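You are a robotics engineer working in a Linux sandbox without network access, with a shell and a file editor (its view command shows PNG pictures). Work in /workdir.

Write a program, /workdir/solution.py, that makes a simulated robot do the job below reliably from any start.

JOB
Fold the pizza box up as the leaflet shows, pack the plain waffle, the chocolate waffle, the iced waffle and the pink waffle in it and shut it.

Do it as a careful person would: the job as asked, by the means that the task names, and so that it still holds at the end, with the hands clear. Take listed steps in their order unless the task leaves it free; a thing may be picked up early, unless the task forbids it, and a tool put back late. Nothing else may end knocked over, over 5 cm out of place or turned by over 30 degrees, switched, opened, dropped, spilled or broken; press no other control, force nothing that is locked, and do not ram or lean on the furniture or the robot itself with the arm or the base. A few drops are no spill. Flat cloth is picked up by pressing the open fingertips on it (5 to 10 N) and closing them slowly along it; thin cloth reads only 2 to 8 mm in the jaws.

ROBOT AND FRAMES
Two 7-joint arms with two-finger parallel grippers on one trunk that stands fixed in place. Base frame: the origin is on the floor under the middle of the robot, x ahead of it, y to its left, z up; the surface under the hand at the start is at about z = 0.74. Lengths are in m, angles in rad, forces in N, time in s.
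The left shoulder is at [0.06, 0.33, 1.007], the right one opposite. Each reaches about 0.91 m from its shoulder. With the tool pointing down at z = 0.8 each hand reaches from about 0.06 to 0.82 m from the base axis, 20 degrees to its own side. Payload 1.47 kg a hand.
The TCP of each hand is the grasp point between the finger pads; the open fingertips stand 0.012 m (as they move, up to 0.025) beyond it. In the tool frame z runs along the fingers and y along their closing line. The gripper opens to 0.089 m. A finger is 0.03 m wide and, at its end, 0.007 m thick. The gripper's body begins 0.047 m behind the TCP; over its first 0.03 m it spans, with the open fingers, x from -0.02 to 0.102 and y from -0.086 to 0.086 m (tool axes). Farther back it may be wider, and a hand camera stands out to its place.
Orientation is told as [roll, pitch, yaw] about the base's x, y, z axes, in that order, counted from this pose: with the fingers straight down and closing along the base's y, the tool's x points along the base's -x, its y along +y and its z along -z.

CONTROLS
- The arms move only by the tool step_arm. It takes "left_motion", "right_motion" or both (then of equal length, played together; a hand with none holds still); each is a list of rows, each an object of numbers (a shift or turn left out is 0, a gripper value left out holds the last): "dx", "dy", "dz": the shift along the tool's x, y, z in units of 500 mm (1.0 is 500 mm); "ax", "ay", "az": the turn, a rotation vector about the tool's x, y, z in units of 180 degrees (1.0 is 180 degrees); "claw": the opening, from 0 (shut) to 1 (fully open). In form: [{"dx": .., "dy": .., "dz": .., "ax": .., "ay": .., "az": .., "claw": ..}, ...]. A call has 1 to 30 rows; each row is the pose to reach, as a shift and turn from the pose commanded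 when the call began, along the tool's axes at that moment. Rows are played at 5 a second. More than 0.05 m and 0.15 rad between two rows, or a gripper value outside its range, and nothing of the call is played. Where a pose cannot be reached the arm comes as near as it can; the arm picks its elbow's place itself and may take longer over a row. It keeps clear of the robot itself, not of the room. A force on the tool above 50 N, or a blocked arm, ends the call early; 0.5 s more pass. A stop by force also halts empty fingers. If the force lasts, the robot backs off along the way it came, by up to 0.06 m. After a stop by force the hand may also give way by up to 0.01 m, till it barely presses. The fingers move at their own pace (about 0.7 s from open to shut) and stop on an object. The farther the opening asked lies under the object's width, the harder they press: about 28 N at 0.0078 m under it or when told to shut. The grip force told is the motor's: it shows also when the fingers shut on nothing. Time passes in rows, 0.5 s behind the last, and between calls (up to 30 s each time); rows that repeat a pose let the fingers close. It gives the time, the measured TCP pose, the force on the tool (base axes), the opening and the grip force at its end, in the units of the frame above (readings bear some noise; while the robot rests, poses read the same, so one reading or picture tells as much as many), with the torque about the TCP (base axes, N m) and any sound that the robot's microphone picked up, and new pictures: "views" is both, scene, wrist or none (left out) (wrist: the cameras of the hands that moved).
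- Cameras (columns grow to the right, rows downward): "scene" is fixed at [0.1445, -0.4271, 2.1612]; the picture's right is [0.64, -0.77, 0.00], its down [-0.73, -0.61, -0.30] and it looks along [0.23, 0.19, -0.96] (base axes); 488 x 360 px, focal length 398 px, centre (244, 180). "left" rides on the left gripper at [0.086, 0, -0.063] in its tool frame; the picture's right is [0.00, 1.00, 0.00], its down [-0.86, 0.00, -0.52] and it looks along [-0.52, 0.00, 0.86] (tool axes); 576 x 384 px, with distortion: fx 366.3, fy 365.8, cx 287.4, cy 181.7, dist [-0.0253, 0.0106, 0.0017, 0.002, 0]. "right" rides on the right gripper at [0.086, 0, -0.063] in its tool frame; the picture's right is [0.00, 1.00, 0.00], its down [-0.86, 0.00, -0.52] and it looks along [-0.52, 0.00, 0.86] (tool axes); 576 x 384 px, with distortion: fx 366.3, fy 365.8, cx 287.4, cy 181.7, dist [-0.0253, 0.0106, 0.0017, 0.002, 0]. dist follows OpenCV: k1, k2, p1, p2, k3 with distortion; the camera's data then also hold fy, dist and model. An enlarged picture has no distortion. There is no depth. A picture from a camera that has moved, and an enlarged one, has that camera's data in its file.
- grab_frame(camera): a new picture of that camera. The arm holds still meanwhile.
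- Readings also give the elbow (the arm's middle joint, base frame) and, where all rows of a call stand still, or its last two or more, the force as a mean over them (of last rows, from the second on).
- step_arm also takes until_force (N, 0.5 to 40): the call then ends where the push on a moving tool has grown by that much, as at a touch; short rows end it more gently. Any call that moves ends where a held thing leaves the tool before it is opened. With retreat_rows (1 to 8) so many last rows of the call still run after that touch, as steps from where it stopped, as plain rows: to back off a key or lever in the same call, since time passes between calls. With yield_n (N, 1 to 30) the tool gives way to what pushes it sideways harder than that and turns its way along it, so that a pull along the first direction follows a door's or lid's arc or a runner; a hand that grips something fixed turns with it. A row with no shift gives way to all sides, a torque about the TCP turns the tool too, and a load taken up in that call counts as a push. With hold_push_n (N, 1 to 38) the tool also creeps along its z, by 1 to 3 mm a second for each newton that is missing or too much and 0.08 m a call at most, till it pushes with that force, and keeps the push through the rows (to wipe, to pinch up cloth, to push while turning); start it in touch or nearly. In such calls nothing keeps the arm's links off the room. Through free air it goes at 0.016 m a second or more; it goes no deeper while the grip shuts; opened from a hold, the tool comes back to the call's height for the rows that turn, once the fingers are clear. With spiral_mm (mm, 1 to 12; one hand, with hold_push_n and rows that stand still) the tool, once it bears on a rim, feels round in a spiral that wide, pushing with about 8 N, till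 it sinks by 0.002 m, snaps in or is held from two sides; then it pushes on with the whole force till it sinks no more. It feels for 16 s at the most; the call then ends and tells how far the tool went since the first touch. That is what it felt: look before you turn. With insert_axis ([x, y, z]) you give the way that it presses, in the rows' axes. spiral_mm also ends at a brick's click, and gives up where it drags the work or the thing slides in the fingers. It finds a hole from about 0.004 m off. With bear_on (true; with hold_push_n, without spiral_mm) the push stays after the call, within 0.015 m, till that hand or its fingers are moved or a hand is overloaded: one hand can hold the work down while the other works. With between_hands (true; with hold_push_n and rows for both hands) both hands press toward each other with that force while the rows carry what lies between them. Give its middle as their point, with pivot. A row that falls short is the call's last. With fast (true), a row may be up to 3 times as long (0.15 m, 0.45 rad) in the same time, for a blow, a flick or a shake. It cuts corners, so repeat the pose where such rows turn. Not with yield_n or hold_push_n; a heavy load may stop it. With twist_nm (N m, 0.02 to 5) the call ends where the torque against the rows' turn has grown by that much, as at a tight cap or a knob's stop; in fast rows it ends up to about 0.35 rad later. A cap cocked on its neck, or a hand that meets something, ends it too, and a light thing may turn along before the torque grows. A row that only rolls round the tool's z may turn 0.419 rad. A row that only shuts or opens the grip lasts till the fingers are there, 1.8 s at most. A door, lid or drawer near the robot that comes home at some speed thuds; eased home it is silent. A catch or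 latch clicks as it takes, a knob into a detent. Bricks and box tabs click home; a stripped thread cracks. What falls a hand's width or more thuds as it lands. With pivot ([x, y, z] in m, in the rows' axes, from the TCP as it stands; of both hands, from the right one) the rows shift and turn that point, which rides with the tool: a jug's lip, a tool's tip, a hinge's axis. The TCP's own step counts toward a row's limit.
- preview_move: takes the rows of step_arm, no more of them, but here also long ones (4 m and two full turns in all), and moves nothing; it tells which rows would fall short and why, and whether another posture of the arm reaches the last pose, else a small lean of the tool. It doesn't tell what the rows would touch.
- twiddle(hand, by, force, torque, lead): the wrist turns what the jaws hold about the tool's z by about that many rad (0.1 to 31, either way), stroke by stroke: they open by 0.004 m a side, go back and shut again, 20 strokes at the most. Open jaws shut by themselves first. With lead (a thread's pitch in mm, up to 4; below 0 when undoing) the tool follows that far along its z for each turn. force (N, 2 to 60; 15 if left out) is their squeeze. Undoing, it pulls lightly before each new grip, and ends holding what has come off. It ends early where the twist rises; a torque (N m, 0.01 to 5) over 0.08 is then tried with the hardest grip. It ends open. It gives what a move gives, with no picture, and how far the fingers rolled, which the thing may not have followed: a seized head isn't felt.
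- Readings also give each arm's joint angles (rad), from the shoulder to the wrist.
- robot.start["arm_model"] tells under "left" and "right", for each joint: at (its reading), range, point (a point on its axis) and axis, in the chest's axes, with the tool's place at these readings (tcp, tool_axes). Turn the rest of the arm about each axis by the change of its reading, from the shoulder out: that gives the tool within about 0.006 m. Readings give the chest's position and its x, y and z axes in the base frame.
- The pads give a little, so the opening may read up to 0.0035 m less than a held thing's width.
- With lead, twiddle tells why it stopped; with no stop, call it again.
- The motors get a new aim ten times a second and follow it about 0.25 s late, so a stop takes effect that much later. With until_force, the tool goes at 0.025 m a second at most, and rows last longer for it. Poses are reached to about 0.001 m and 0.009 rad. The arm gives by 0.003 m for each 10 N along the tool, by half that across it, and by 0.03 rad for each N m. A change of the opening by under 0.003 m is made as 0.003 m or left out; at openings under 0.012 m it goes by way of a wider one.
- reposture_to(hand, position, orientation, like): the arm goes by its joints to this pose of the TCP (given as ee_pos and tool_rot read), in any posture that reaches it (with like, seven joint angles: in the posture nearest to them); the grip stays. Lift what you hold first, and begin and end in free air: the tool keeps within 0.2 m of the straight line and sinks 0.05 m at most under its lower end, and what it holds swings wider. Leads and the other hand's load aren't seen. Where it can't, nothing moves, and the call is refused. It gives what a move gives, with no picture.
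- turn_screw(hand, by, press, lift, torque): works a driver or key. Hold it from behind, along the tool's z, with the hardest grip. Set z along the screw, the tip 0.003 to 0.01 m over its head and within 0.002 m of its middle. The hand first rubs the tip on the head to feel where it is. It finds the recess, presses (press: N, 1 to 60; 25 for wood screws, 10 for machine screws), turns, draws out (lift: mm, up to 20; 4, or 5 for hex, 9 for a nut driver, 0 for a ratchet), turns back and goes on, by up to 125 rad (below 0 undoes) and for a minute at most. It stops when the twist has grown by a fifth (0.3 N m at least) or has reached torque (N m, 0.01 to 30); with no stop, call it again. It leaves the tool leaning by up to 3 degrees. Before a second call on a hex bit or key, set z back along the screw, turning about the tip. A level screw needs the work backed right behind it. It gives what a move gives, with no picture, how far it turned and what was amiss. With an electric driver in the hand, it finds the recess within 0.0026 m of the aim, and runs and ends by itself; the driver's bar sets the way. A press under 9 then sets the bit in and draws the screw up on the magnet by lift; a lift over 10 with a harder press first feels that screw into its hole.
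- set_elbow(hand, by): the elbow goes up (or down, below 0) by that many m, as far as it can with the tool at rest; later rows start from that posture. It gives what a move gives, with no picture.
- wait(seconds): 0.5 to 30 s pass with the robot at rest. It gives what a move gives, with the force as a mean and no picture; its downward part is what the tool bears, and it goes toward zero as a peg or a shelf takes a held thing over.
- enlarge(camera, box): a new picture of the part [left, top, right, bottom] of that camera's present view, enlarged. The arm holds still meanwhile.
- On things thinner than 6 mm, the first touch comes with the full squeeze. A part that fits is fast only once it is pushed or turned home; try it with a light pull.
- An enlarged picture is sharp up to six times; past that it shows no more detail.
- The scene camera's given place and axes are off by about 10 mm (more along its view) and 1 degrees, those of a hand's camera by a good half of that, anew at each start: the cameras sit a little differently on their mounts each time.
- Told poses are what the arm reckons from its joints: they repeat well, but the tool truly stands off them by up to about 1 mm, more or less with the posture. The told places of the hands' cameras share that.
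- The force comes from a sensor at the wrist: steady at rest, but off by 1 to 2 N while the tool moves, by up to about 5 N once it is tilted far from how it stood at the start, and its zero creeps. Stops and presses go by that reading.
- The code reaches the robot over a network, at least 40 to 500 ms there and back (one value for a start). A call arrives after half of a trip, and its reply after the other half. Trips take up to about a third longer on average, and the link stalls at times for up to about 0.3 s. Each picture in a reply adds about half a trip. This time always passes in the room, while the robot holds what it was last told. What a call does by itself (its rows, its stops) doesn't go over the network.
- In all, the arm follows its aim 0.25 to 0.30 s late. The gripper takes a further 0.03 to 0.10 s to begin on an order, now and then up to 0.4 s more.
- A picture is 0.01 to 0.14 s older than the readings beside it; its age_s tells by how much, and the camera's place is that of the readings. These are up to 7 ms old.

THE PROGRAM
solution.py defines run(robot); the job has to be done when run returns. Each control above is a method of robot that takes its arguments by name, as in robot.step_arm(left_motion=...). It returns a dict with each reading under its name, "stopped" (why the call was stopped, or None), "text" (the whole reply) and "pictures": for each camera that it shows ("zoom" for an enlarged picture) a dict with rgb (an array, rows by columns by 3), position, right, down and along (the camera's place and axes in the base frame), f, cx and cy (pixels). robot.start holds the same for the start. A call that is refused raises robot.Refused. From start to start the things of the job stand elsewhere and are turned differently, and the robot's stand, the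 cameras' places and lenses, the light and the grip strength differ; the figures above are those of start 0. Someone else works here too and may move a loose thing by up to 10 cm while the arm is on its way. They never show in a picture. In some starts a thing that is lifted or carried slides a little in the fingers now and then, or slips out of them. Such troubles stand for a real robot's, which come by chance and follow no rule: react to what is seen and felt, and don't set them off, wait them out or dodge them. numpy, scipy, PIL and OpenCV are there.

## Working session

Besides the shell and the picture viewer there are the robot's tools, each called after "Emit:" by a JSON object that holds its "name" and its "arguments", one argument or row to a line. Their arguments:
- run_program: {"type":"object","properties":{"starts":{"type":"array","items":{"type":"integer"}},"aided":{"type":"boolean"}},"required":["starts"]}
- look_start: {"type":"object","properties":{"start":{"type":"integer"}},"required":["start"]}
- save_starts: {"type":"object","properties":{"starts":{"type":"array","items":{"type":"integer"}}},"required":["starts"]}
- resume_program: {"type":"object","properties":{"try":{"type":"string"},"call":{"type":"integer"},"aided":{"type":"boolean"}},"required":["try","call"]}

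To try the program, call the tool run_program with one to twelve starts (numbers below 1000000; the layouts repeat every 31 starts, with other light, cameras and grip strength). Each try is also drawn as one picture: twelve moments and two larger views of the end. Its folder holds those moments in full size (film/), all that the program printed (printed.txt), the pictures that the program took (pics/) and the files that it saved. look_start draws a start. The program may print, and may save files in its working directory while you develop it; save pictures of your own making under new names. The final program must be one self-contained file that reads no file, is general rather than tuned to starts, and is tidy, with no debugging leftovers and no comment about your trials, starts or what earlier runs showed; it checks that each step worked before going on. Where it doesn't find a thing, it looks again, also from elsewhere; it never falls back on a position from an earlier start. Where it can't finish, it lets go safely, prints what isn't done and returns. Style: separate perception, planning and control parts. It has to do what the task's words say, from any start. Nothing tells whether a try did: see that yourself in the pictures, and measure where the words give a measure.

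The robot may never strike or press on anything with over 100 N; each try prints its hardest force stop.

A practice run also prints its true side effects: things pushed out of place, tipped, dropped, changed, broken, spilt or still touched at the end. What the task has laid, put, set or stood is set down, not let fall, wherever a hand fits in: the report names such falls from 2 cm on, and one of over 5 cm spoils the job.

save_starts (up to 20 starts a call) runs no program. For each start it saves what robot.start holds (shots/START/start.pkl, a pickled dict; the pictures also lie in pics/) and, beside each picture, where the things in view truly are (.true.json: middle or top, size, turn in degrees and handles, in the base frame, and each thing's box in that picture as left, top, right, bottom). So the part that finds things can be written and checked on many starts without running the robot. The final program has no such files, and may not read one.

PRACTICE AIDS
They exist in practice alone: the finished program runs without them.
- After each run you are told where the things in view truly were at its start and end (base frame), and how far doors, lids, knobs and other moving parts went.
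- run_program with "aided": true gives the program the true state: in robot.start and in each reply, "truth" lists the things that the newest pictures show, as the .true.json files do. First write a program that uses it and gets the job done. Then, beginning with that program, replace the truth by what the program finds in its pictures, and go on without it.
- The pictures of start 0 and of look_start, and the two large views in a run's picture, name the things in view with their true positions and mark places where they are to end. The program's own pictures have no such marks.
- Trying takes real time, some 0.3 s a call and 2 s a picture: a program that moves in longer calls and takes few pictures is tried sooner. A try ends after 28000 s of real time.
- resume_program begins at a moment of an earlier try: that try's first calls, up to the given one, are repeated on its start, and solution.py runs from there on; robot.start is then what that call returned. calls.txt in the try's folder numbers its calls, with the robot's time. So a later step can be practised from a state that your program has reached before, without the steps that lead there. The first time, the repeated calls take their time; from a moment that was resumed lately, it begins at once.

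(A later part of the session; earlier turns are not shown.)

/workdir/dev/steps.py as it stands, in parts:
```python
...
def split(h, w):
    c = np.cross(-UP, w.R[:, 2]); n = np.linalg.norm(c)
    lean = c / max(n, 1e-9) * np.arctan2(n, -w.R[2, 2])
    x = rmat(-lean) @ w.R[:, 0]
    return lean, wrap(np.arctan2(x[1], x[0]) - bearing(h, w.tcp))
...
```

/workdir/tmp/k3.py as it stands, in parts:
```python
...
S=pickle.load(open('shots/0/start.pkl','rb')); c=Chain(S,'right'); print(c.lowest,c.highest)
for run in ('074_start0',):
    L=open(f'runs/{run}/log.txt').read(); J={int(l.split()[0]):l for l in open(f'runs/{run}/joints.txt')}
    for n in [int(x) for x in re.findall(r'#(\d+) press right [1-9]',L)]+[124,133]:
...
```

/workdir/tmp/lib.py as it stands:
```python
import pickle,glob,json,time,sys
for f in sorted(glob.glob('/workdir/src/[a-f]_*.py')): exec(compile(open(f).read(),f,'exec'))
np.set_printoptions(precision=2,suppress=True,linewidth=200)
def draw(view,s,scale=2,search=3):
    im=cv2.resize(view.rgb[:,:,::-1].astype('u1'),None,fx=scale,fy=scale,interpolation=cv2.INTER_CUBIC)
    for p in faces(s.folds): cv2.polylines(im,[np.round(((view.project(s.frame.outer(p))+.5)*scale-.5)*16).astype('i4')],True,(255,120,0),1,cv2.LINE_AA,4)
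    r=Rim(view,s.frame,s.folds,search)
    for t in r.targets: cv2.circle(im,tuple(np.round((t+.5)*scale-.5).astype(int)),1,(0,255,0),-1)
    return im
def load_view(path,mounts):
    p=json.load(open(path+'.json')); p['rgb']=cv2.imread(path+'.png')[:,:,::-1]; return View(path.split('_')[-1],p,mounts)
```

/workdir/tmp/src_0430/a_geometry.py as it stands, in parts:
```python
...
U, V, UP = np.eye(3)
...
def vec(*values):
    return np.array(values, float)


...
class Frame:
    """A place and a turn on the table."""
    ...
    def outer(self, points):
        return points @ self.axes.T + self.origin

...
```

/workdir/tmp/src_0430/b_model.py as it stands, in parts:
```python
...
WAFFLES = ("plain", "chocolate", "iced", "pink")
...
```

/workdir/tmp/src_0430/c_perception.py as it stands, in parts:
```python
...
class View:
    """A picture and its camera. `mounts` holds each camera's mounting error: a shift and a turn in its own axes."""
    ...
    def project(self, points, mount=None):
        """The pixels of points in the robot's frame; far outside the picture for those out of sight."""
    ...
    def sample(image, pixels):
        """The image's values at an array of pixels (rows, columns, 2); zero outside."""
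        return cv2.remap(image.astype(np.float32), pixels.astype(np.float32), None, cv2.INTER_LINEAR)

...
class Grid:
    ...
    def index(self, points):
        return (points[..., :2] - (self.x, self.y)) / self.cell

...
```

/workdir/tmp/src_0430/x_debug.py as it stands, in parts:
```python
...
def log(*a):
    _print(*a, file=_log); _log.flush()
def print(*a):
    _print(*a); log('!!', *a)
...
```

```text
truly, at the start (base frame, m): pizza box middle [0.45, -0.22, 0.741], turned -178.0 degrees; plain waffle middle [0.689, 0.23, 0.757], turned 129.0 degrees; pizza box inside top [0.45, -0.221, 0.743], turned -178.0 degrees; chocolate waffle middle [0.741, 0.159, 0.757], turned 124.0 degrees; iced waffle middle [0.588, 0.156, 0.757], turned 122.0 degrees; pink waffle middle [0.64, 0.085, 0.757], turned 128.0 degrees; pizza box front wall middle [0.444, -0.089, 0.741], turned to -0.0 degrees (shut 90.0, open 0.0); pizza box wall top middle [0.443, -0.062, 0.741], turned to 0.0 degrees (shut 90.0, open 0.0); pizza box inner wall middle [0.442, -0.035, 0.741], turned to 0.0 degrees (shut 90.0, open 0.0); pizza box right side middle [0.324, -0.225, 0.741], turned to 0.0 degrees (shut 90.0, open 0.0); pizza box left front ear middle [0.569, -0.082, 0.741], turned to -0.0 degrees (shut 90.0, open 0.0); pizza box left side middle [0.575, -0.214, 0.741], turned to 0.0 degrees (shut 90.0, open 0.0); pizza box back wall middle [0.455, -0.35, 0.741], turned to -0.0 degrees (shut 90.0, open 0.0); pizza box right back ear middle [0.33, -0.355, 0.741], turned to 0.0 degrees (shut 90.0, open 0.0); pizza box left back ear middle [0.58, -0.344, 0.741], turned to 0.0 degrees (shut 90.0, open 0.0); waffle board middle [0.665, 0.157, 0.744], turned 126.0 degrees
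truly, at the end (base frame, m): pizza box middle [0.45, -0.22, 0.741], turned -178.0 degrees; plain waffle middle [0.493, -0.185, 0.752], turned 92.0 degrees; pizza box inside top [0.45, -0.221, 0.743], turned -178.0 degrees; chocolate waffle middle [0.496, -0.258, 0.752], turned 93.0 degrees; iced waffle middle [0.405, -0.188, 0.752], turned 93.0 degrees; pink waffle middle [0.407, -0.262, 0.752], turned 92.0 degrees; pizza box right side middle [0.324, -0.225, 0.742], turned to 0.0 degrees (shut 90.0, open 0.0); pizza box right front ear middle [0.318, -0.093, 0.742], turned to 0.0 degrees (shut 90.0, open 0.0); pizza box front wall middle [0.444, -0.089, 0.741], turned to 0.0 degrees (shut 90.0, open 0.0); pizza box right back ear middle [0.33, -0.355, 0.742], turned to 0.0 degrees (shut 90.0, open 0.0); pizza box back wall middle [0.455, -0.35, 0.741], turned to 0.0 degrees (shut 90.0, open 0.0); pizza box lid middle [0.461, -0.476, 0.742], turned to -0.0 degrees (shut 90.0, open 0.0); pizza box wall top middle [0.443, -0.062, 0.741], turned to -0.0 degrees (shut 90.0, open 0.0); pizza box right lid wing middle [0.345, -0.484, 0.742], turned to 0.0 degrees (shut 90.0, open 0.0); pizza box left side middle [0.575, -0.214, 0.741], turned to 0.0 degrees (shut 90.0, open 0.0); pizza box inner wall middle [0.442, -0.035, 0.741], turned to -0.0 degrees (shut 90.0, open 0.0)
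truly, parts that move: pizza box front wall turns from 90 (shut) to 0 (open) degrees: -0 at the start, -0 to -0 on the way, 0 at the end; pizza box wall top turns from 90 (shut) to 0 (open) degrees: 0 at the start, 0 to 0 on the way, -0 at the end; pizza box inner wall turns from 90 (shut) to 0 (open) degrees: 0 at the start, 0 to 0 on the way, -0 at the end; pizza box right side turns from 90 (shut) to 0 (open) degrees: 0 at the start, 0 to 0 on the way, 0 at the end; pizza box left front ear turns from 90 (shut) to 0 (open) degrees: -0 at the start, -0 to -0 on the way, 0 at the end; pizza box left side turns from 90 (shut) to 0 (open) degrees: 0 at the start, 0 to 0 on the way, 0 at the end; pizza box back wall turns from 90 (shut) to 0 (open) degrees: -0 at the start, -0 to -0 on the way, 0 at the end; pizza box right back ear turns from 90 (shut) to 0 (open) degrees: 0 at the start, 0 to 0 on the way, 0 at the end

start 362: the program ran to its end; ended at 226 s after 117 calls; force stops 0; side effects: none; picture: runs/075_start362/film.png
truly, at the start (base frame, m): pizza box middle [0.503, -0.113, 0.741], turned 180.0 degrees; plain waffle middle [0.554, 0.261, 0.757], turned 6.0 degrees; pizza box inside top [0.503, -0.115, 0.743], turned 180.0 degrees; chocolate waffle middle [0.466, 0.256, 0.757], turned 1.0 degrees; iced waffle middle [0.547, 0.386, 0.757], turned -1.0 degrees; pink waffle middle [0.459, 0.381, 0.757], turned 5.0 degrees; pizza box front wall middle [0.503, 0.018, 0.741], turned to -0.0 degrees (shut 90.0, open 0.0); pizza box right side middle [0.378, -0.113, 0.741], turned to 0.0 degrees (shut 90.0, open 0.0); pizza box wall top middle [0.503, 0.045, 0.741], turned to 0.0 degrees (shut 90.0, open 0.0); pizza box right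 front ear middle [0.378, 0.02, 0.741], turned to -0.0 degrees (shut 90.0, open 0.0); pizza box inner wall middle [0.503, 0.072, 0.741], turned to 0.0 degrees (shut 90.0, open 0.0); pizza box left side middle [0.629, -0.113, 0.741], turned to 0.0 degrees (shut 90.0, open 0.0); waffle board middle [0.506, 0.321, 0.744], turned 3.0 degrees; pizza box left front ear middle [0.629, 0.02, 0.741], turned to -0.0 degrees (shut 90.0, open 0.0); pizza box back wall middle [0.503, -0.244, 0.741], turned to -0.0 degrees (shut 90.0, open 0.0); pizza box right back ear middle [0.378, -0.243, 0.741], turned to 0.0 degrees (shut 90.0, open 0.0)
truly, at the end (base frame, m): pizza box middle [0.503, -0.113, 0.741], turned 180.0 degrees; plain waffle middle [0.548, -0.079, 0.752], turned 90.0 degrees; pizza box inside top [0.503, -0.115, 0.743], turned 180.0 degrees; chocolate waffle middle [0.46, -0.152, 0.752], turned 90.0 degrees; iced waffle middle [0.548, -0.153, 0.752], turned -90.0 degrees; pink waffle middle [0.46, -0.08, 0.752], turned 90.0 degrees; pizza box right side middle [0.378, -0.113, 0.741], turned to 0.0 degrees (shut 90.0, open 0.0); pizza box front wall middle [0.503, 0.018, 0.741], turned to 0.0 degrees (shut 90.0, open 0.0); pizza box wall top middle [0.503, 0.045, 0.742], turned to -0.0 degrees (shut 90.0, open 0.0); pizza box left side middle [0.629, -0.113, 0.741], turned to 0.0 degrees (shut 90.0, open 0.0); pizza box back wall middle [0.503, -0.244, 0.741], turned to 0.0 degrees (shut 90.0, open 0.0); pizza box right front ear middle [0.378, 0.02, 0.742], turned to 0.0 degrees (shut 90.0, open 0.0); pizza box lid middle [0.503, -0.369, 0.741], turned to -0.0 degrees (shut 90.0, open 0.0); pizza box inner wall middle [0.503, 0.072, 0.742], turned to -0.0 degrees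 (shut 90.0, open 0.0); pizza box right lid wing middle [0.387, -0.372, 0.741], turned to 0.0 degrees (shut 90.0, open 0.0); pizza box right back ear middle [0.378, -0.243, 0.742], turned to 0.0 degrees (shut 90.0, open 0.0)
truly, parts that move: pizza box front wall turns from 90 (shut) to 0 (open) degrees: -0 at the start, -0 to -0 on the way, 0 at the end; pizza box right side turns from 90 (shut) to 0 (open) degrees: 0 at the start, 0 to 0 on the way, 0 at the end; pizza box wall top turns from 90 (shut) to 0 (open) degrees: 0 at the start, 0 to 0 on the way, -0 at the end; pizza box right front ear turns from 90 (shut) to 0 (open) degrees: -0 at the start, -0 to -0 on the way, 0 at the end; pizza box inner wall turns from 90 (shut) to 0 (open) degrees: 0 at the start, 0 to 0 on the way, -0 at the end; pizza box left side turns from 90 (shut) to 0 (open) degrees: 0 at the start, 0 to 0 on the way, 0 at the end; pizza box left front ear turns from 90 (shut) to 0 (open) degrees: -0 at the start, -0 to -0 on the way, 0 at the end; pizza box back wall turns from 90 (shut) to 0 (open) degrees: -0 at the start, -0 to -0 on the way, 0 at the end
trying again: the pink waffle isn't in the fingers

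start 395: the program ran to its end; ended at 176 s after 96 calls; force stops 0; side effects: none; picture: runs/075_start395/film.png
truly, at the start (base frame, m): pizza box middle [0.487, -0.165, 0.741], turned -158.0 degrees; plain waffle middle [0.454, 0.318, 0.757], turned 179.0 degrees; pizza box inside top [0.487, -0.166, 0.743], turned -158.0 degrees; chocolate waffle middle [0.541, 0.312, 0.757], turned 174.0 degrees; iced waffle middle [0.445, 0.193, 0.757], turned 172.0 degrees; pink waffle middle [0.532, 0.187, 0.757], turned 178.0 degrees; waffle board middle [0.493, 0.252, 0.744], turned 176.0 degrees; pizza box front wall middle [0.438, -0.043, 0.741], turned to -0.0 degrees (shut 90.0, open 0.0); pizza box left front ear middle [0.554, 0.005, 0.741], turned to -0.0 degrees (shut 90.0, open 0.0); pizza box left side middle [0.603, -0.118, 0.741], turned to 0.0 degrees (shut 90.0, open 0.0); pizza box wall top middle [0.428, -0.018, 0.741], turned to 0.0 degrees (shut 90.0, open 0.0); pizza box inner wall middle [0.418, 0.007, 0.741], turned to 0.0 degrees (shut 90.0, open 0.0); pizza box right front ear middle [0.321, -0.088, 0.741], turned to -0.0 degrees (shut 90.0, open 0.0); pizza box back wall middle [0.535, -0.286, 0.741], turned to -0.0 degrees (shut 90.0, open 0.0); pizza box left back ear middle [0.651, -0.24, 0.741], turned to 0.0 degrees (shut 90.0, open 0.0); pizza box right back ear middle [0.418, -0.332, 0.741], turned to 0.0 degrees (shut 90.0, open 0.0)
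truly, at the end (base frame, m): pizza box middle [0.487, -0.165, 0.741], turned -158.0 degrees; plain waffle middle [0.515, -0.117, 0.752], turned -68.0 degrees; pizza box inside top [0.487, -0.166, 0.743], turned -158.0 degrees; chocolate waffle middle [0.461, -0.218, 0.752], turned 112.0 degrees; iced waffle middle [0.433, -0.15, 0.752], turned -69.0 degrees; pink waffle middle [0.542, -0.186, 0.752], turned -68.0 degrees; pizza box left side middle [0.603, -0.118, 0.741], turned to 0.0 degrees (shut 90.0, open 0.0); pizza box front wall middle [0.438, -0.043, 0.741], turned to 0.0 degrees (shut 90.0, open 0.0); pizza box back wall middle [0.535, -0.286, 0.741], turned to 0.0 degrees (shut 90.0, open 0.0); pizza box right side middle [0.37, -0.211, 0.741], turned to 0.0 degrees (shut 90.0, open 0.0); pizza box wall top middle [0.428, -0.018, 0.741], turned to -0.0 degrees (shut 90.0, open 0.0); pizza box left front ear middle [0.554, 0.005, 0.742], turned to 0.0 degrees (shut 90.0, open 0.0); pizza box lid middle [0.581, -0.403, 0.741], turned to -0.0 degrees (shut 90.0, open 0.0); pizza box left back ear middle [0.651, -0.24, 0.742], turned to 0.0 degrees (shut 90.0, open 0.0); pizza box right lid wing middle [0.475, -0.449, 0.741], turned to 0.0 degrees (shut 90.0, open 0.0); pizza box inner wall middle [0.418, 0.007, 0.741], turned to -0.0 degrees (shut 90.0, open 0.0)
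truly, parts that move: pizza box front wall turns from 90 (shut) to 0 (open) degrees: -0 at the start, -0 to -0 on the way, 0 at the end; pizza box left front ear turns from 90 (shut) to 0 (open) degrees: -0 at the start, -0 to -0 on the way, 0 at the end; pizza box left side turns from 90 (shut) to 0 (open) degrees: 0 at the start, 0 to 0 on the way, 0 at the end; pizza box wall top turns from 90 (shut) to 0 (open) degrees: 0 at the start, 0 to 0 on the way, -0 at the end; pizza box inner wall turns from 90 (shut) to 0 (open) degrees: 0 at the start, 0 to 0 on the way, -0 at the end; pizza box right front ear turns from 90 (shut) to 0 (open) degrees: -0 at the start, -0 to -0 on the way, 0 at the end; pizza box back wall turns from 90 (shut) to 0 (open) degrees: -0 at the start, -0 to -0 on the way, 0 at the end; pizza box left back ear turns from 90 (shut) to 0 (open) degrees: 0 at the start, 0 to 0 on the way, 0 at the end

start 427: the program ran to its end; ended at 166 s after 95 calls; force stops 0; side effects: none; picture: runs/075_start427/film.png
truly, at the start (base frame, m): pizza box middle [0.559, -0.046, 0.741], turned -176.0 degrees; plain waffle middle [0.659, 0.358, 0.757], turned 87.0 degrees; pizza box inside top [0.56, -0.048, 0.743], turned -176.0 degrees; chocolate waffle middle [0.651, 0.271, 0.757], turned 82.0 degrees; iced waffle middle [0.535, 0.371, 0.757], turned 80.0 degrees; pink waffle middle [0.526, 0.283, 0.757], turned 86.0 degrees; pizza box right side middle [0.434, -0.054, 0.741], turned to 0.0 degrees (shut 90.0, open 0.0); pizza box right front ear middle [0.426, 0.078, 0.741], turned to -0.0 degrees (shut 90.0, open 0.0); pizza box front wall middle [0.551, 0.084, 0.741], turned to -0.0 degrees (shut 90.0, open 0.0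); pizza box wall top middle [0.55, 0.112, 0.741], turned to 0.0 degrees (shut 90.0, open 0.0); pizza box right back ear middle [0.442, -0.184, 0.741], turned to 0.0 degrees (shut 90.0, open 0.0); pizza box inner wall middle [0.548, 0.139, 0.741], turned to 0.0 degrees (shut 90.0, open 0.0); pizza box back wall middle [0.567, -0.177, 0.741], turned to -0.0 degrees (shut 90.0, open 0.0); pizza box left side middle [0.685, -0.038, 0.741], turned to 0.0 degrees (shut 90.0, open 0.0); pizza box left front ear middle [0.677, 0.094, 0.741], turned to -0.0 degrees (shut 90.0, open 0.0); waffle board middle [0.593, 0.321, 0.744], turned 84.0 degrees
truly, at the end (base frame, m): pizza box middle [0.559, -0.046, 0.741], turned -176.0 degrees; plain waffle middle [0.602, -0.01, 0.752], turned 93.0 degrees; pizza box inside top [0.56, -0.048, 0.743], turned -176.0 degrees; chocolate waffle middle [0.519, -0.089, 0.752], turned 94.0 degrees; iced waffle middle [0.515, -0.015, 0.752], turned 93.0 degrees; pink waffle middle [0.607, -0.083, 0.752], turned 94.0 degrees; pizza box left side middle [0.685, -0.038, 0.741], turned to 0.0 degrees (shut 90.0, open 0.0); pizza box back wall middle [0.567, -0.177, 0.741], turned to 0.0 degrees (shut 90.0, open 0.0); pizza box right side middle [0.434, -0.054, 0.741], turned to 0.0 degrees (shut 90.0, open 0.0); pizza box front wall middle [0.551, 0.084, 0.741], turned to 0.0 degrees (shut 90.0, open 0.0); pizza box wall top middle [0.55, 0.112, 0.741], turned to -0.0 degrees (shut 90.0, open 0.0); pizza box lid middle [0.575, -0.302, 0.741], turned to -0.0 degrees (shut 90.0, open 0.0); pizza box left back ear middle [0.693, -0.168, 0.741], turned to 0.0 degrees (shut 90.0, open 0.0); pizza box right lid wing middle [0.46, -0.312, 0.741],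 turned to 0.0 degrees (shut 90.0, open 0.0); pizza box right back ear middle [0.442, -0.184, 0.741], turned to 0.0 degrees (shut 90.0, open 0.0); pizza box left front ear middle [0.677, 0.094, 0.741], turned to 0.0 degrees (shut 90.0, open 0.0)
truly, parts that move: pizza box right side turns from 90 (shut) to 0 (open) degrees: 0 at the start, 0 to 0 on the way, 0 at the end; pizza box right front ear turns from 90 (shut) to 0 (open) degrees: -0 at the start, -0 to -0 on the way, 0 at the end; pizza box front wall turns from 90 (shut) to 0 (open) degrees: -0 at the start, -0 to -0 on the way, 0 at the end; pizza box wall top turns from 90 (shut) to 0 (open) degrees: 0 at the start, 0 to 0 on the way, -0 at the end; pizza box right back ear turns from 90 (shut) to 0 (open) degrees: 0 at the start, 0 to 0 on the way, 0 at the end; pizza box inner wall turns from 90 (shut) to 0 (open) degrees: 0 at the start, 0 to 0 on the way, -0 at the end; pizza box back wall turns from 90 (shut) to 0 (open) degrees: -0 at the start, -0 to -0 on the way, 0 at the end; pizza box left side turns from 90 (shut) to 0 (open) degrees: 0 at the start, 0 to 0 on the way, 0 at the end

start 461: the program ran to its end; ended at 200 s after 94 calls; force stops 0; side effects: none; picture: runs/075_start461/film.png
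truly, at the start (base frame, m): pizza box middle [0.426, -0.229, 0.741], turned -173.0 degrees; plain waffle middle [0.554, 0.193, 0.757], turned 113.0 degrees; pizza box inside top [0.426, -0.231, 0.743], turned -173.0 degrees; chocolate waffle middle [0.585, 0.111, 0.757], turned 108.0 degrees; iced waffle middle [0.437, 0.15, 0.757], turned 106.0 degrees; pink waffle middle [0.467, 0.067, 0.757], turned 112.0 degrees; pizza box left side middle [0.551, -0.215, 0.741], turned to 0.0 degrees (shut 90.0, open 0.0); pizza box left back ear middle [0.565, -0.344, 0.741], turned to 0.0 degrees (shut 90.0, open 0.0); pizza box back wall middle [0.441, -0.359, 0.741], turned to -0.0 degrees (shut 90.0, open 0.0); pizza box left front ear middle [0.535, -0.083, 0.741], turned to -0.0 degrees (shut 90.0, open 0.0); pizza box front wall middle [0.411, -0.099, 0.741], turned to -0.0 degrees (shut 90.0, open 0.0); pizza box right side middle [0.301, -0.243, 0.741], turned to 0.0 degrees (shut 90.0, open 0.0); pizza box wall top middle [0.408, -0.072, 0.741], turned to 0.0 degrees (shut 90.0, open 0.0); pizza box right back ear middle [0.316, -0.373, 0.741], turned to 0.0 degrees (shut 90.0, open 0.0); pizza box left lid wing middle [0.57, -0.474, 0.741], turned to 0.0 degrees (shut 90.0, open 0.0); pizza box inner wall middle [0.405, -0.045, 0.741], turned to 0.0 degrees (shut 90.0, open 0.0)
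truly, at the end (base frame, m): pizza box middle [0.426, -0.229, 0.741], turned -173.0 degrees; plain waffle middle [0.466, -0.19, 0.752], turned 96.0 degrees; pizza box inside top [0.426, -0.231, 0.743], turned -173.0 degrees; chocolate waffle middle [0.386, -0.273, 0.752], turned 97.0 degrees; iced waffle middle [0.474, -0.264, 0.752], turned 96.0 degrees; pink waffle middle [0.379, -0.2, 0.752], turned 97.0 degrees; pizza box right side middle [0.301, -0.243, 0.741], turned to 0.0 degrees (shut 90.0, open 0.0); pizza box front wall middle [0.411, -0.099, 0.741], turned to 0.0 degrees (shut 90.0, open 0.0); pizza box right front ear middle [0.286, -0.112, 0.742], turned to 0.0 degrees (shut 90.0, open 0.0); pizza box wall top middle [0.408, -0.072, 0.742], turned to -0.0 degrees (shut 90.0, open 0.0); pizza box lid middle [0.455, -0.484, 0.741], turned to -0.0 degrees (shut 90.0, open 0.0); pizza box inner wall middle [0.405, -0.045, 0.742], turned to -0.0 degrees (shut 90.0, open 0.0); pizza box right lid wing middle [0.34, -0.5, 0.741], turned to 0.0 degrees (shut 90.0, open 0.0); pizza box left side middle [0.551, -0.215, 0.741], turned to 0.0 degrees (shut 90.0, open 0.0); pizza box back wall middle [0.441, -0.359, 0.741], turned to 0.0 degrees (shut 90.0, open 0.0); pizza box right back ear middle [0.316, -0.373, 0.742], turned to 0.0 degrees (shut 90.0, open 0.0)
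truly, parts that move: pizza box left side turns from 90 (shut) to 0 (open) degrees: 0 at the start, 0 to 0 on the way, 0 at the end; pizza box left back ear turns from 90 (shut) to 0 (open) degrees: 0 at the start, 0 to 0 on the way, 0 at the end; pizza box back wall turns from 90 (shut) to 0 (open) degrees: -0 at the start, -0 to -0 on the way, 0 at the end; pizza box left front ear turns from 90 (shut) to 0 (open) degrees: -0 at the start, -0 to -0 on the way, 0 at the end; pizza box front wall turns from 90 (shut) to 0 (open) degrees: -0 at the start, -0 to -0 on the way, 0 at the end; pizza box right side turns from 90 (shut) to 0 (open) degrees: 0 at the start, 0 to 0 on the way, 0 at the end; pizza box wall top turns from 90 (shut) to 0 (open) degrees: 0 at the start, 0 to 0 on the way, -0 at the end; pizza box right back ear turns from 90 (shut) to 0 (open) degrees: 0 at the start, 0 to 0 on the way, 0 at the end

start 495: the program ran to its end; ended at 196 s after 101 calls; force stops 0; side effects: none; picture: runs/075_start495/film.png
truly, at the start (base frame, m): pizza box middle [0.46, -0.209, 0.741], turned -179.0 degrees; plain waffle middle [0.736, 0.215, 0.757], turned 87.0 degrees; pizza box inside top [0.46, -0.211, 0.743], turned -179.0 degrees; chocolate waffle middle [0.726, 0.127, 0.757], turned 82.0 degrees; iced waffle middle [0.611, 0.228, 0.757], turned 80.0 degrees; pink waffle middle [0.602, 0.141, 0.757], turned 86.0 degrees; pizza box front wall middle [0.457, -0.078, 0.741], turned to -0.0 degrees (shut 90.0, open 0.0); pizza box right side middle [0.334, -0.212, 0.741], turned to 0.0 degrees (shut 90.0, open 0.0); pizza box wall top middle [0.456, -0.051, 0.741], turned to 0.0 degrees (shut 90.0, open 0.0); pizza box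 right front ear middle [0.331, -0.079, 0.741], turned to -0.0 degrees (shut 90.0, open 0.0); pizza box inner wall middle [0.456, -0.024, 0.741], turned to 0.0 degrees (shut 90.0, open 0.0); pizza box left side middle [0.585, -0.207, 0.741], turned to 0.0 degrees (shut 90.0, open 0.0); pizza box back wall middle [0.462, -0.34, 0.741], turned to -0.0 degrees (shut 90.0, open 0.0); pizza box left front ear middle [0.582, -0.074, 0.741], turned to -0.0 degrees (shut 90.0, open 0.0); pizza box right back ear middle [0.337, -0.342, 0.741], turned to 0.0 degrees (shut 90.0, open 0.0); pizza box left back ear middle [0.588, -0.337, 0.741], turned to 0.0 degrees (shut 90.0, open 0.0)
truly, at the end (base frame, m): pizza box middle [0.46, -0.209, 0.741], turned -179.0 degrees; plain waffle middle [0.503, -0.175, 0.752], turned 91.0 degrees; pizza box inside top [0.46, -0.211, 0.743], turned -179.0 degrees; chocolate waffle middle [0.506, -0.248, 0.752], turned 91.0 degrees; iced waffle middle [0.417, -0.249, 0.752], turned 91.0 degrees; pink waffle middle [0.416, -0.177, 0.752], turned 91.0 degrees; pizza box front wall middle [0.457, -0.078, 0.741], turned to 0.0 degrees (shut 90.0, open 0.0); pizza box right side middle [0.334, -0.212, 0.741], turned to 0.0 degrees (shut 90.0, open 0.0); pizza box wall top middle [0.456, -0.051, 0.742], turned to -0.0 degrees (shut 90.0, open 0.0); pizza box right front ear middle [0.331, -0.079, 0.742], turned to 0.0 degrees (shut 90.0, open 0.0); pizza box inner wall middle [0.456, -0.024, 0.742], turned to -0.0 degrees (shut 90.0, open 0.0); pizza box left side middle [0.585, -0.207, 0.741], turned to 0.0 degrees (shut 90.0, open 0.0); pizza box lid middle [0.465, -0.465, 0.742], turned to -0.0 degrees (shut 90.0, open 0.0); pizza box back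 wall middle [0.462, -0.34, 0.741], turned to 0.0 degrees (shut 90.0, open 0.0); pizza box left front ear middle [0.582, -0.074, 0.742], turned to -0.0 degrees (shut 90.0, open 0.0); pizza box right lid wing middle [0.349, -0.471, 0.742], turned to 0.0 degrees (shut 90.0, open 0.0)
truly, parts that move: pizza box front wall turns from 90 (shut) to 0 (open) degrees: -0 at the start, -0 to -0 on the way, 0 at the end; pizza box right side turns from 90 (shut) to 0 (open) degrees: 0 at the start, 0 to 0 on the way, 0 at the end; pizza box wall top turns from 90 (shut) to 0 (open) degrees: 0 at the start, 0 to 0 on the way, -0 at the end; pizza box right front ear turns from 90 (shut) to 0 (open) degrees: -0 at the start, -0 to -0 on the way, 0 at the end; pizza box inner wall turns from 90 (shut) to 0 (open) degrees: 0 at the start, 0 to 0 on the way, -0 at the end; pizza box left side turns from 90 (shut) to 0 (open) degrees: 0 at the start, 0 to 0 on the way, 0 at the end; pizza box back wall turns from 90 (shut) to 0 (open) degrees: -0 at the start, -0 to -0 on the way, 0 at the end; pizza box left front ear turns from 90 (shut) to 0 (open) degrees: -0 at the start, -0 to -0 on the way, -0 at the end
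```

```bash
cd /workdir; python3 - <<'E'
import pickle,glob,numpy as np,re
exec(open('tmp/lib.py').read())
for d in sorted(glob.glob('runs/075_*')):
    D=pickle.load(open(d+'/data.pkl','rb')); o=''
    for e in D:
        if e['floor']==58:
            t=e['T'][e['name']]; w=e['way']; c=(vec(*t['centre'])*1000-w['point'])@w['axes']; o+=f" {np.round(c).astype(int).tolist()}/{t['tilt']}"
    print(d[-3:],len(D),o)
E
grep -n "!!\|note" runs/075*/log.txt | cut -c1-200; grep -A12 "take pink" runs/075_start362/log.txt | cut -c1-140 | head -24
```

```text
126 22  [0, 0, 17]/0 [0, 0, 18]/0 [0, -1, 17]/0 [1, -1, 18]/0
162 22  [0, -1, 17]/0 [1, 0, 24]/0 [-1, 0, 17]/0 [0, 0, 18]/0
196 22  [1, 0, 21]/0 [0, 0, 25]/0 [0, 0, 18]/1 [0, 0, 20]/0
229 24  [0, 0, 17]/0 [0, 0, 17]/0 [-3, 0, 19]/0 [1, -1, 18]/0
264 24  [-3, 0, 19]/0 [-3, -1, 21]/0 [1, 0, 18]/0 [1, 0, 18]/0
296 24  [0, 0, 17]/0 [0, 0, 17]/0 [-2, 0, 20]/0 [0, -1, 23]/0
330 24  [0, 0, 18]/0 [-5, 0, 20]/0 [0, 1, 17]/0 [1, 0, 20]/0
362 30  [1, 0, 17]/0 [2, -1, 18]/0 [-2, -1, 18]/1 [0, 0, 18]/0
395 22  [1, -1, 18]/0 [1, 0, 18]/0 [-1, 0, 18]/0 [-2, 0, 19]/1
427 22  [0, 0, 17]/0 [0, 0, 17]/0 [0, 0, 18]/0 [2, -1, 16]/0
461 22  [0, 0, 18]/0 [1, 0, 17]/0 [-2, -1, 20]/0 [0, -1, 18]/0
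495 24  [0, 0, 17]/0 [-2, 0, 24]/1 [3, 0, 17]/0 [1, 1, 16]/1
runs/075_start362/log.txt:33:!! trying again: the pink waffle isn't in the fingers
runs/075_start427/log.txt:32:   #85 note: stopped in row 3 (left hand): the held thing left the tool; the commanded pose is now the measured one
runs/075_start495/log.txt:17:   #55 note: stopped in row 3 (left hand): the held thing left the tool; the commanded pose is now the measured one
runs/075_start495/log.txt:25:   #71 note: stopped in row 3 (left hand): the held thing left the tool; the commanded pose is now the measured one
runs/075_start495/log.txt:34:   #87 note: stopped in row 3 (left hand): the held thing left the tool; the commanded pose is now the measured one
  take pink 0 1 False [-44.   34.5   0. ]
  #83 spot pink [459. 381.   5.] 8 0 from near [0. 0.] sq 0.0
!! trying again: the pink waffle isn't in the fingers
   #91 jump
  #94 fit right [ 503.8 -113.9   -0. ] agr 0.90 err [ 0.8 -0.9 -0. ]
  #96 spot plain [548. -79.  90.] 2 0 from near [-0.2 -0.9] sq 0.1
  #96 spot chocolate [ 460. -152.   90.] 2 0 from near [-88.2 -73.9] sq 0.1
  #96 spot iced [ 548. -153.  -90.] 2 0 from near [ -0.2 -74.9] sq 0.1
  #96 spot pink [468. 328.   6.] 8 0 from near [-80.2 406.1] sq 0.1
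  #98 spot pink [468. 328.   6.] 8 0 from near [-40.  10.] sq 0.0
  take pink 0 -1 False [-44.   34.5   0. ]
  #101 spot pink [468. 328.   6.] 8 0 from near [0. 0.] sq 0.1
   gap 47.0 0.048 2.3
  #107 fit right [ 503.6 -114.7    0. ] agr 0.83 err [ 0.6 -1.7  0. ]
  #108 spot pink [460. -79.  90.] 56 0 from near [0.2 0.4] sq 3.0
  #113 spot pink [460. -80.  90.] 2 0 from near [ 0.2 -0.6] sq 0.0
  #113 spot plain [548. -79.  90.] 2 0 from near [88.2  0.4] sq 0.0
  #113 spot chocolate [ 460. -152.   90.] 2 0 from near [  0.2 -72.6] sq 0.0
  #113 spot iced [ 548. -153.  -90.] 2 0 from near [ 88.2 -73.6] sq 0.0
  #115 spot iced [ 548. -153.  -90.] 2 0 from near [  40. -471.] sq 0.0
  #117 spot iced [ 548. -153.  -90.] 2 0 from near [ 44.4 -38.3] sq 0.0
end 225.3
```

```bash
cd /workdir; awk '$1>=82&&$1<=89' runs/075_start362/joints.txt | cut -d'|' -f1,2 | sed 's/\] \[.*\] gap/] gap/'; echo; awk '$1>=51&&$1<=57' runs/075_start495/joints.txt | cut -d'|' -f1,2 | sed 's/\] \[.*\] gap/] gap/'; sed -n '84,88p' runs/075_start362/calls.txt | cut -c1-200; grep -h "gap" runs/075*/log.txt | awk '{printf "%s/%s/%s ", $2,$3*1000,$4}'
```

```text
82 step_arm 160 | [458, 382, 844] gap 88.8 sq 0.0 F [0, 0, 0] 
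84 step_arm 161 | [458, 382, 802] gap 65.9 sq 0.1 F [0, 0, 0] 
85 step_arm 164 | [458, 381, 774] gap 65.9 sq 0.2 F [0, 0, 0] 
86 step_arm 165 | [458, 381, 774] gap 46.8 sq 0.1 F [0, 0, 0] 
87 step_arm 166 | [458, 381, 774] gap 44.0 sq 0.0 F [0, 0, 0] 
88 step_arm 168 | [458, 381, 824] gap 44.0 sq 0.1 F [0, 0, 0] 
89 step_arm 171 | [458, 382, 894] gap 54.0 sq 0.1 F [0, 0, 0] 

51 step_arm 102 | [725, 128, 846] gap 88.4 sq 0.1 F [0, 0, 0] 
53 step_arm 104 | [725, 127, 804] gap 66.2 sq 0.0 F [0, 0, 0] 
54 step_arm 106 | [725, 127, 776] gap 66.2 sq 0.0 F [0, 0, 0] 
55 step_arm 108 | [724, 127, 775] gap 48.8 sq 2.4 F [1, 0, 0] 
56 step_arm 110 | [725, 127, 777] gap 47.4 sq 2.2 F [0, 0, 0] 
57 step_arm 112 | [725, 127, 827] gap 47.4 sq 2.1 F [1, 0, -1] 
84 161.3 s step_arm
85 163.5 s step_arm
86 165.0 s step_arm
87 166.3 s step_arm
88 168.1 s step_arm
47.0/47.9/2.4 47.0/47.9/2.5 47.0/47.6/2.5 47.0/47.9/3.0 47.0/48/2.6 47.0/47.3/4.1 47.0/48/2.8 47.0/48/2.0 47.0/48.3/2.3 47.0/48.3/1.8 47.0/48.1/2.6 47.0/48.1/2.7 47.0/48/2.3 47.0/48.4/2.2 47.0/48.4/2.1 43.8/45.6/4.8 47.0/48/3.0 47.0/48/2.4 47.0/48/2.7 47.0/47.6/2.4 47.0/46/5.0 47.0/48/2.1 47.0/48/2.4 47.0/48/3.0 47.0/48.1/2.0 47.0/48.1/1.8 47.0/47.5/1.9 47.0/48.1/2.1 47.0/48/2.5 47.0/47.2/3.0 47.0/47.6/2.8 47.0/48/2.3 47.0/47.6/2.2 47.0/48.1/1.5 47.0/47.6/2.3 47.0/47.6/2.5 47.0/48/2.8 47.0/48/3.1 47.0/48.3/2.4 47.0/48/2.6 47.0/47.6/2.5 47.0/47.9/1.7 47.0/47.9/2.1 47.0/47.6/1.6 47.0/47.7/2.4 47.0/47.4/2.1 47.0/47.7/3.1 47.0/47.7/2.4 
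```

```bash
cd /workdir; cat > tmp/w5.py <<'E'
exec(open('tmp/lib.py').read())
def tw(t): return Frame(t['centre'][0]*1000,t['centre'][1]*1000,t['yaw']), t['centre'][2]*1000-749.5
ims=[]
for d in sorted(glob.glob('runs/075_*')):
    D=pickle.load(open(d+'/data.pkl','rb')); e=D[0]; v=View('left',e['pic'],e['mounts']); o=f'{d[-3:]} wood {np.round(v.wood_colour).astype(int)}'
    def col(v,f,z,u0,u1,v0,v1):
        P=np.dstack([*np.mgrid[u0:u1,v0:v1],np.full((u1-u0,v1-v0),z)]); return v.sample(v.rgb,v.project(f.outer(P))).reshape(-1,3).mean(0)
    def tint(c,v,k=8): r,g,b=np.log((c+k)/(v.wood_colour+k)); return np.round(100*vec(g-r,b-g,(r+g+b)/3)).astype(int).tolist()
    for n in WAFFLES:
        f,z=tw(e['T'][n]); o+=f' {n[:2]}{tint(col(v,f,z+19,-22,22,-18,18),v)}'
    f,z=tw(e['T']['chocolate']); o+=f' end{tint(col(v,f,z+19,-22,22,24,37),v)}'
    c=np.mean([tw(e['T'][n])[0].origin for n in WAFFLES],0); o+=f' bo{tint(col(v,Frame(*c[:2],0),8,-6,6,-6,6),v)}'
    ims.append(v.rgb); e=D[-1]; v=View('left',e['pic'],e['mounts']); ims.append(v.rgb)
    print(o)
rows=[np.hstack([cv2.resize(i,(288,192),interpolation=cv2.INTER_AREA) for i in ims[k:k+4]]) for k in range(0,24,4)]
cv2.imwrite('tmp/o.png',np.vstack(rows)[:,:,::-1])
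E
python3 tmp/w5.py
```

```text
126 wood [193 104  80] pl[18, -56, -4] ch[13, -2, -77] ic[50, 14, 54] pi[10, 24, 25] end[19, -58, 0] bo[40, 11, -18]
162 wood [124  56  41] pl[30, -56, 9] ch[28, 3, -102] ic[65, 16, 82] pi[14, 34, 46] end[30, -57, 12] bo[62, 21, -36]
196 wood [203  96  67] pl[27, -58, 2] ch[19, -6, -71] ic[60, 15, 60] pi[17, 24, 33] end[28, -60, 8] bo[45, 9, -21]
229 wood [149  70  58] pl[27, -61, 2] ch[22, -1, -91] ic[61, 10, 73] pi[14, 28, 43] end[29, -60, 12] bo[57, 18, -18]
264 wood [169  87  68] pl[24, -59, 3] ch[22, -6, -88] ic[56, 13, 67] pi[12, 27, 35] end[24, -61, 8] bo[53, 15, -27]
296 wood [137  77  60] pl[18, -59, -3] ch[22, 3, -77] ic[54, 14, 69] pi[13, 25, 40] end[21, -57, 4] bo[49, 14, -9]
330 wood [140  74  56] pl[19, -58, 3] ch[26, 1, -64] ic[52, 11, 69] pi[7, 25, 40] end[19, -62, 8] bo[51, 13, -12]
362 wood [153  76  58] pl[20, -62, 4] ch[20, -3, -89] ic[56, 11, 74] pi[12, 25, 39] end[21, -63, 6] bo[52, 13, -13]
395 wood [154  77  58] pl[23, -57, 4] ch[25, 1, -67] ic[56, 11, 71] pi[10, 24, 41] end[23, -61, 10] bo[51, 12, -16]
427 wood [161  79  60] pl[31, -57, 3] ch[20, -2, -94] ic[61, 15, 64] pi[20, 28, 39] end[31, -59, 9] bo[58, 19, -26]
461 wood [151  79  63] pl[18, -64, -7] ch[25, 2, -76] ic[54, 9, 64] pi[7, 24, 34] end[20, -64, 2] bo[48, 6, -39]
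495 wood [170  83  60] pl[21, -58, 3] ch[22, -2, -76] ic[57, 12, 67] pi[11, 26, 36] end[21, -61, 6] bo[49, 12, -19][ WARN:0@0.462] global loadsave.cpp:1063 imwrite_ Unsupported depth image for selected encoder is fallbacked to CV_8U.
```

View /workdir/tmp/o.png

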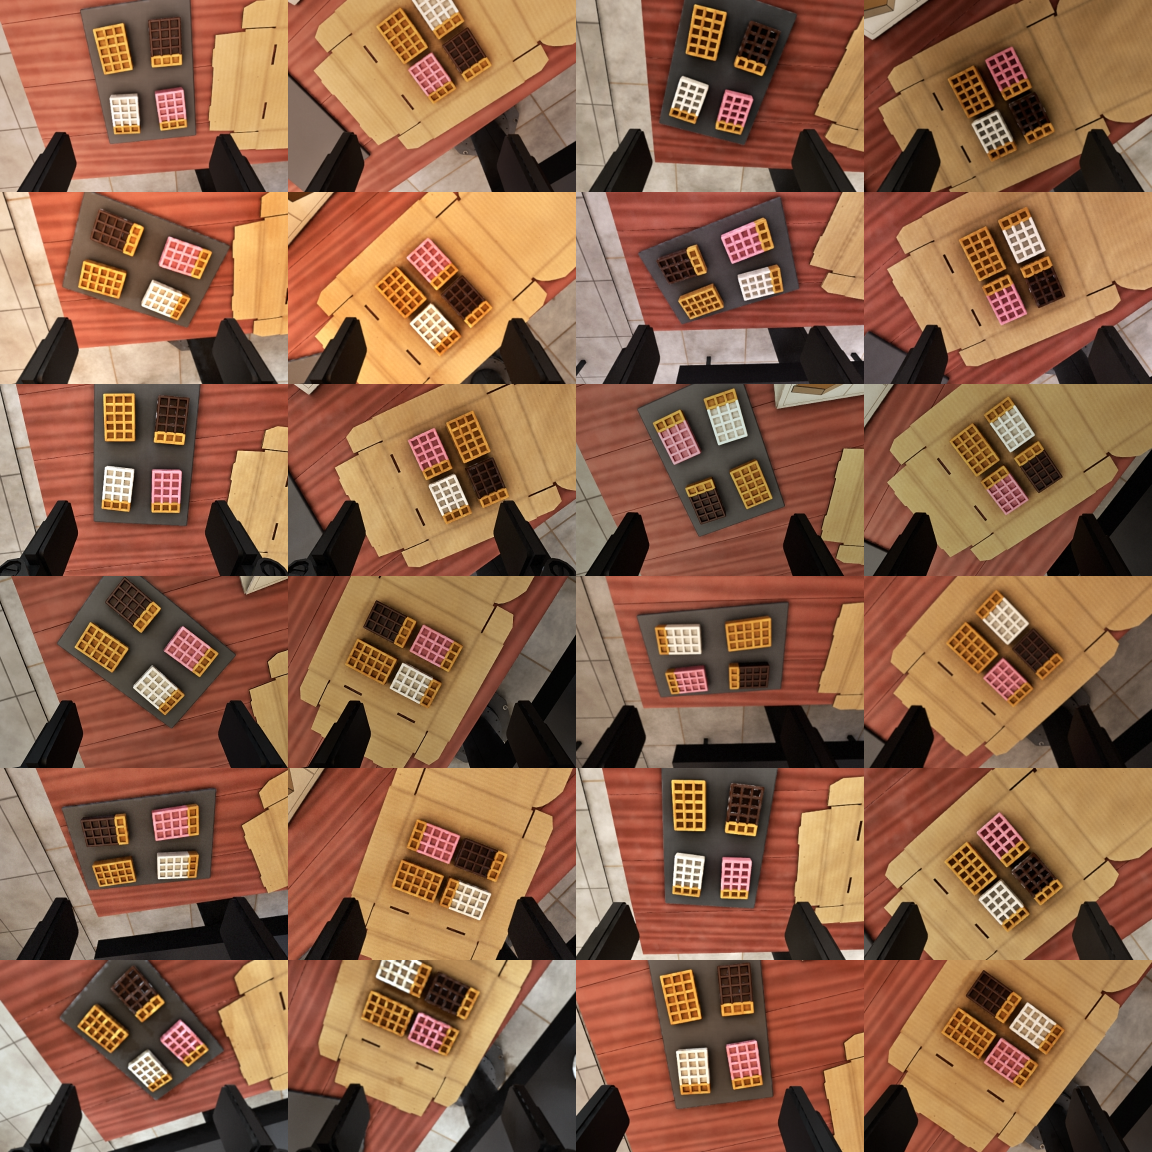

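```bash
cd /workdir; cat > tmp/wdata.py <<'E'
exec(open('tmp/lib.py').read())
import re
def tw(t): return Frame(t['centre'][0]*1000,t['centre'][1]*1000,t['yaw']), t['centre'][2]*1000-749.5
CASES=[]
for d in sorted(glob.glob('runs/075_*')):
    seen=set()
    for e in pickle.load(open(d+'/data.pkl','rb')):
        CASES.append(dict(run=d[-3:],n=e['n'],name=e['name'],view=(e['pic'],e['mounts']),near=e['near'],reach=e['reach'],floor=e['floor'],box=Frame(*e['box']),T={n:tw(t) for n,t in e['T'].items()},walls=False))
def from_run(run):
    st=pickle.load(open(f'runs/{run}/state_12.pkl','rb')); L=open(f'runs/{run}/log.txt').read(); L=L[L.index('== 12'):]
    ns=sorted({int(n) for n in re.findall(r'#(\d+) spot',L)}); pics=sorted(glob.glob(f'runs/{run}/pics/*_left.png'))
    first=[p for p in pics if int(p.split('/')[-1][:3])>st['n']+25]
    box=[float(x) for x in re.findall(r'fit right \[([^\]]*)\]',L)[0].split()]
    for n,p in zip(ns,first):
        pic=json.load(open(p[:-4]+'.json')); pic['rgb']=cv2.imread(p)[:,:,::-1]
        for name,c in re.findall(rf'#{n} spot (\w+) .*\[(0\.\d+, -?[\d.]+, [\d.]+)\]',L):
            c=vec(*eval(c))*1000; z=c[2]-749.5
            CASES.append(dict(run=run[-2:],n=n,name=name,view=(pic,st['mounts']),near=c*(1,1,0)+UP*740+vec(5,-5,0),reach=30 if z>40 else 220,floor=58 if z>40 else None,box=Frame(*box),T={name:(Frame(*c[:2],None),z)},walls=True,file=p))
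from_run('074_start0'); from_run('074_start9')
E
cat > tmp/w6.py <<'E'
exec(open('tmp/wdata.py').read())
print(len(CASES),[(c['n'],c['file'][-12:]) for c in CASES if 'file' in c and c['name']=='plain'][:6])
def col(v,f,z,u0,u1,v0,v1):
    P=np.dstack([*np.mgrid[u0:u1,v0:v1],np.full((u1-u0,v1-v0),z)]); return v.sample(v.rgb,v.project(f.outer(P))).reshape(-1,3).mean(0)
for k in (8,2):
  print('k',k)
  for run in ('t0','162','196','296','427'):
    c=[c for c in CASES if c['run']==run][0]; v=View('left',*c['view']); T={c2['name']:c2['T'][c2['name']] for c2 in CASES if c2['run']==run and c2['n']==c['n']}
    def tint(x): r,g,b=np.log((x+k)/(v.wood_colour+k)); return np.round(100*vec(g-r,b-g,(r+g+b)/3)).astype(int).tolist()
    o=f'{run} {np.round(v.wood_colour)}'
    for n in WAFFLES: o+=f' {n[:2]}{tint(col(v,Frame(T[n][0].x,T[n][0].y,0),27,-14,14,-14,14))}'
    m=np.mean([[T[n][0].x,T[n][0].y] for n in WAFFLES],0); o+=f' bo{tint(col(v,Frame(*m,0),8,-6,6,-6,6))} fi{tint(v.rgb[345:375,75:100].reshape(-1,3).mean(0))} card{tint(np.median(v.rgb[v.card],0))}'
    print(o, np.round(col(v,Frame(T['chocolate'][0].x,T['chocolate'][0].y,0),27,-14,14,-14,14)))
E
python3 tmp/w6.py; grep -h "fit" runs/075*/log.txt | awk '{for(i=1;i<=NF;i++) if($i=="agr") printf "%s ", $(i+1)}' | fold -w 200
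```

```text
341 [(307, '352_left.png'), (294, '340_left.png'), (297, '343_left.png'), (304, '350_left.png'), (309, '355_left.png'), (312, '359_left.png')]
k 8
t0 [83. 32. 23.] pl[32, -52, 13] ch[48, 11, -61] ic[71, 13, 94] pi[16, 34, 61] bo[68, 22, -38] fi[56, 10, -128] card[45, -26, 57] [27. 17. 13.]
162 [124.  56.  41.] pl[32, -54, 22] ch[28, 2, -84] ic[66, 17, 93] pi[17, 34, 58] bo[62, 21, -36] fi[59, 10, -97] card[47, -20, 66] [39. 22. 16.]
196 [203.  96.  67.] pl[31, -55, 8] ch[20, -4, -65] ic[62, 18, 64] pi[22, 26, 38] bo[45, 9, -21] fi[58, 22, -98] card[40, -24, 35] [89. 51. 33.]
296 [137.  77.  60.] pl[20, -57, 3] ch[21, 3, -73] ic[55, 14, 72] pi[15, 26, 44] bo[49, 14, -9] fi[23, 7, -195] card[38, -24, 36] [52. 35. 28.]
427 [161.  79.  60.] pl[34, -54, 15] ch[21, -2, -82] ic[63, 18, 73] pi[24, 30, 49] bo[58, 19, -26] fi[46, 3, -126] card[47, -18, 56] [57. 33. 24.]
k 2
t0 [83. 32. 23.] pl[37, -61, 15] ch[48, 11, -73] ic[80, 18, 104] pi[21, 40, 69] bo[74, 26, -43] fi[47, 0, -175] card[53, -25, 64] [27. 17. 13.]
162 [124.  56.  41.] pl[36, -58, 24] ch[25, -2, -96] ic[71, 20, 99] pi[19, 38, 63] bo[66, 24, -39] fi[61, 8, -111] card[51, -19, 71] [39. 22. 16.]
196 [203.  96.  67.] pl[32, -59, 8] ch[19, -7, -70] ic[64, 20, 67] pi[23, 28, 40] bo[47, 10, -22] fi[59, 23, -106] card[42, -24, 37] [89. 51. 33.]
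296 [137.  77.  60.] pl[22, -63, 2] ch[20, 1, -81] ic[58, 16, 75] pi[17, 28, 46] bo[52, 15, -9] fi[5, -6, -249] card[40, -24, 38] [52. 35. 28.]
427 [161.  79.  60.] pl[36, -57, 15] ch[18, -5, -91] ic[66, 20, 77] pi[26, 32, 52] bo[61, 20, -28] fi[45, -1, -143] card[50, -17, 59] [57. 33. 24.]
0.93 0.91 0.87 0.77 0.84 0.85 0.85 0.87 0.87 0.78 0.85 0.84 0.91 0.88 0.81 0.74 0.81 0.77 0.86 0.88 0.87 0.78 0.88 0.85 0.83 0.88 0.87 0.75 0.84 0.86 0.87 0.81 0.82 0.65 0.71 0.73 0.88 0.91 0.88 0.88 
0.87 0.80 0.84 0.87 0.85 0.79 0.83 0.90 0.83 0.85 0.90 0.87 0.81 0.89 0.87 0.94 0.84 0.85 0.79 0.84 0.79 0.81 0.89 0.87 0.79 0.87 0.86 0.85 0.81 0.78 0.78 0.70 0.76 
```

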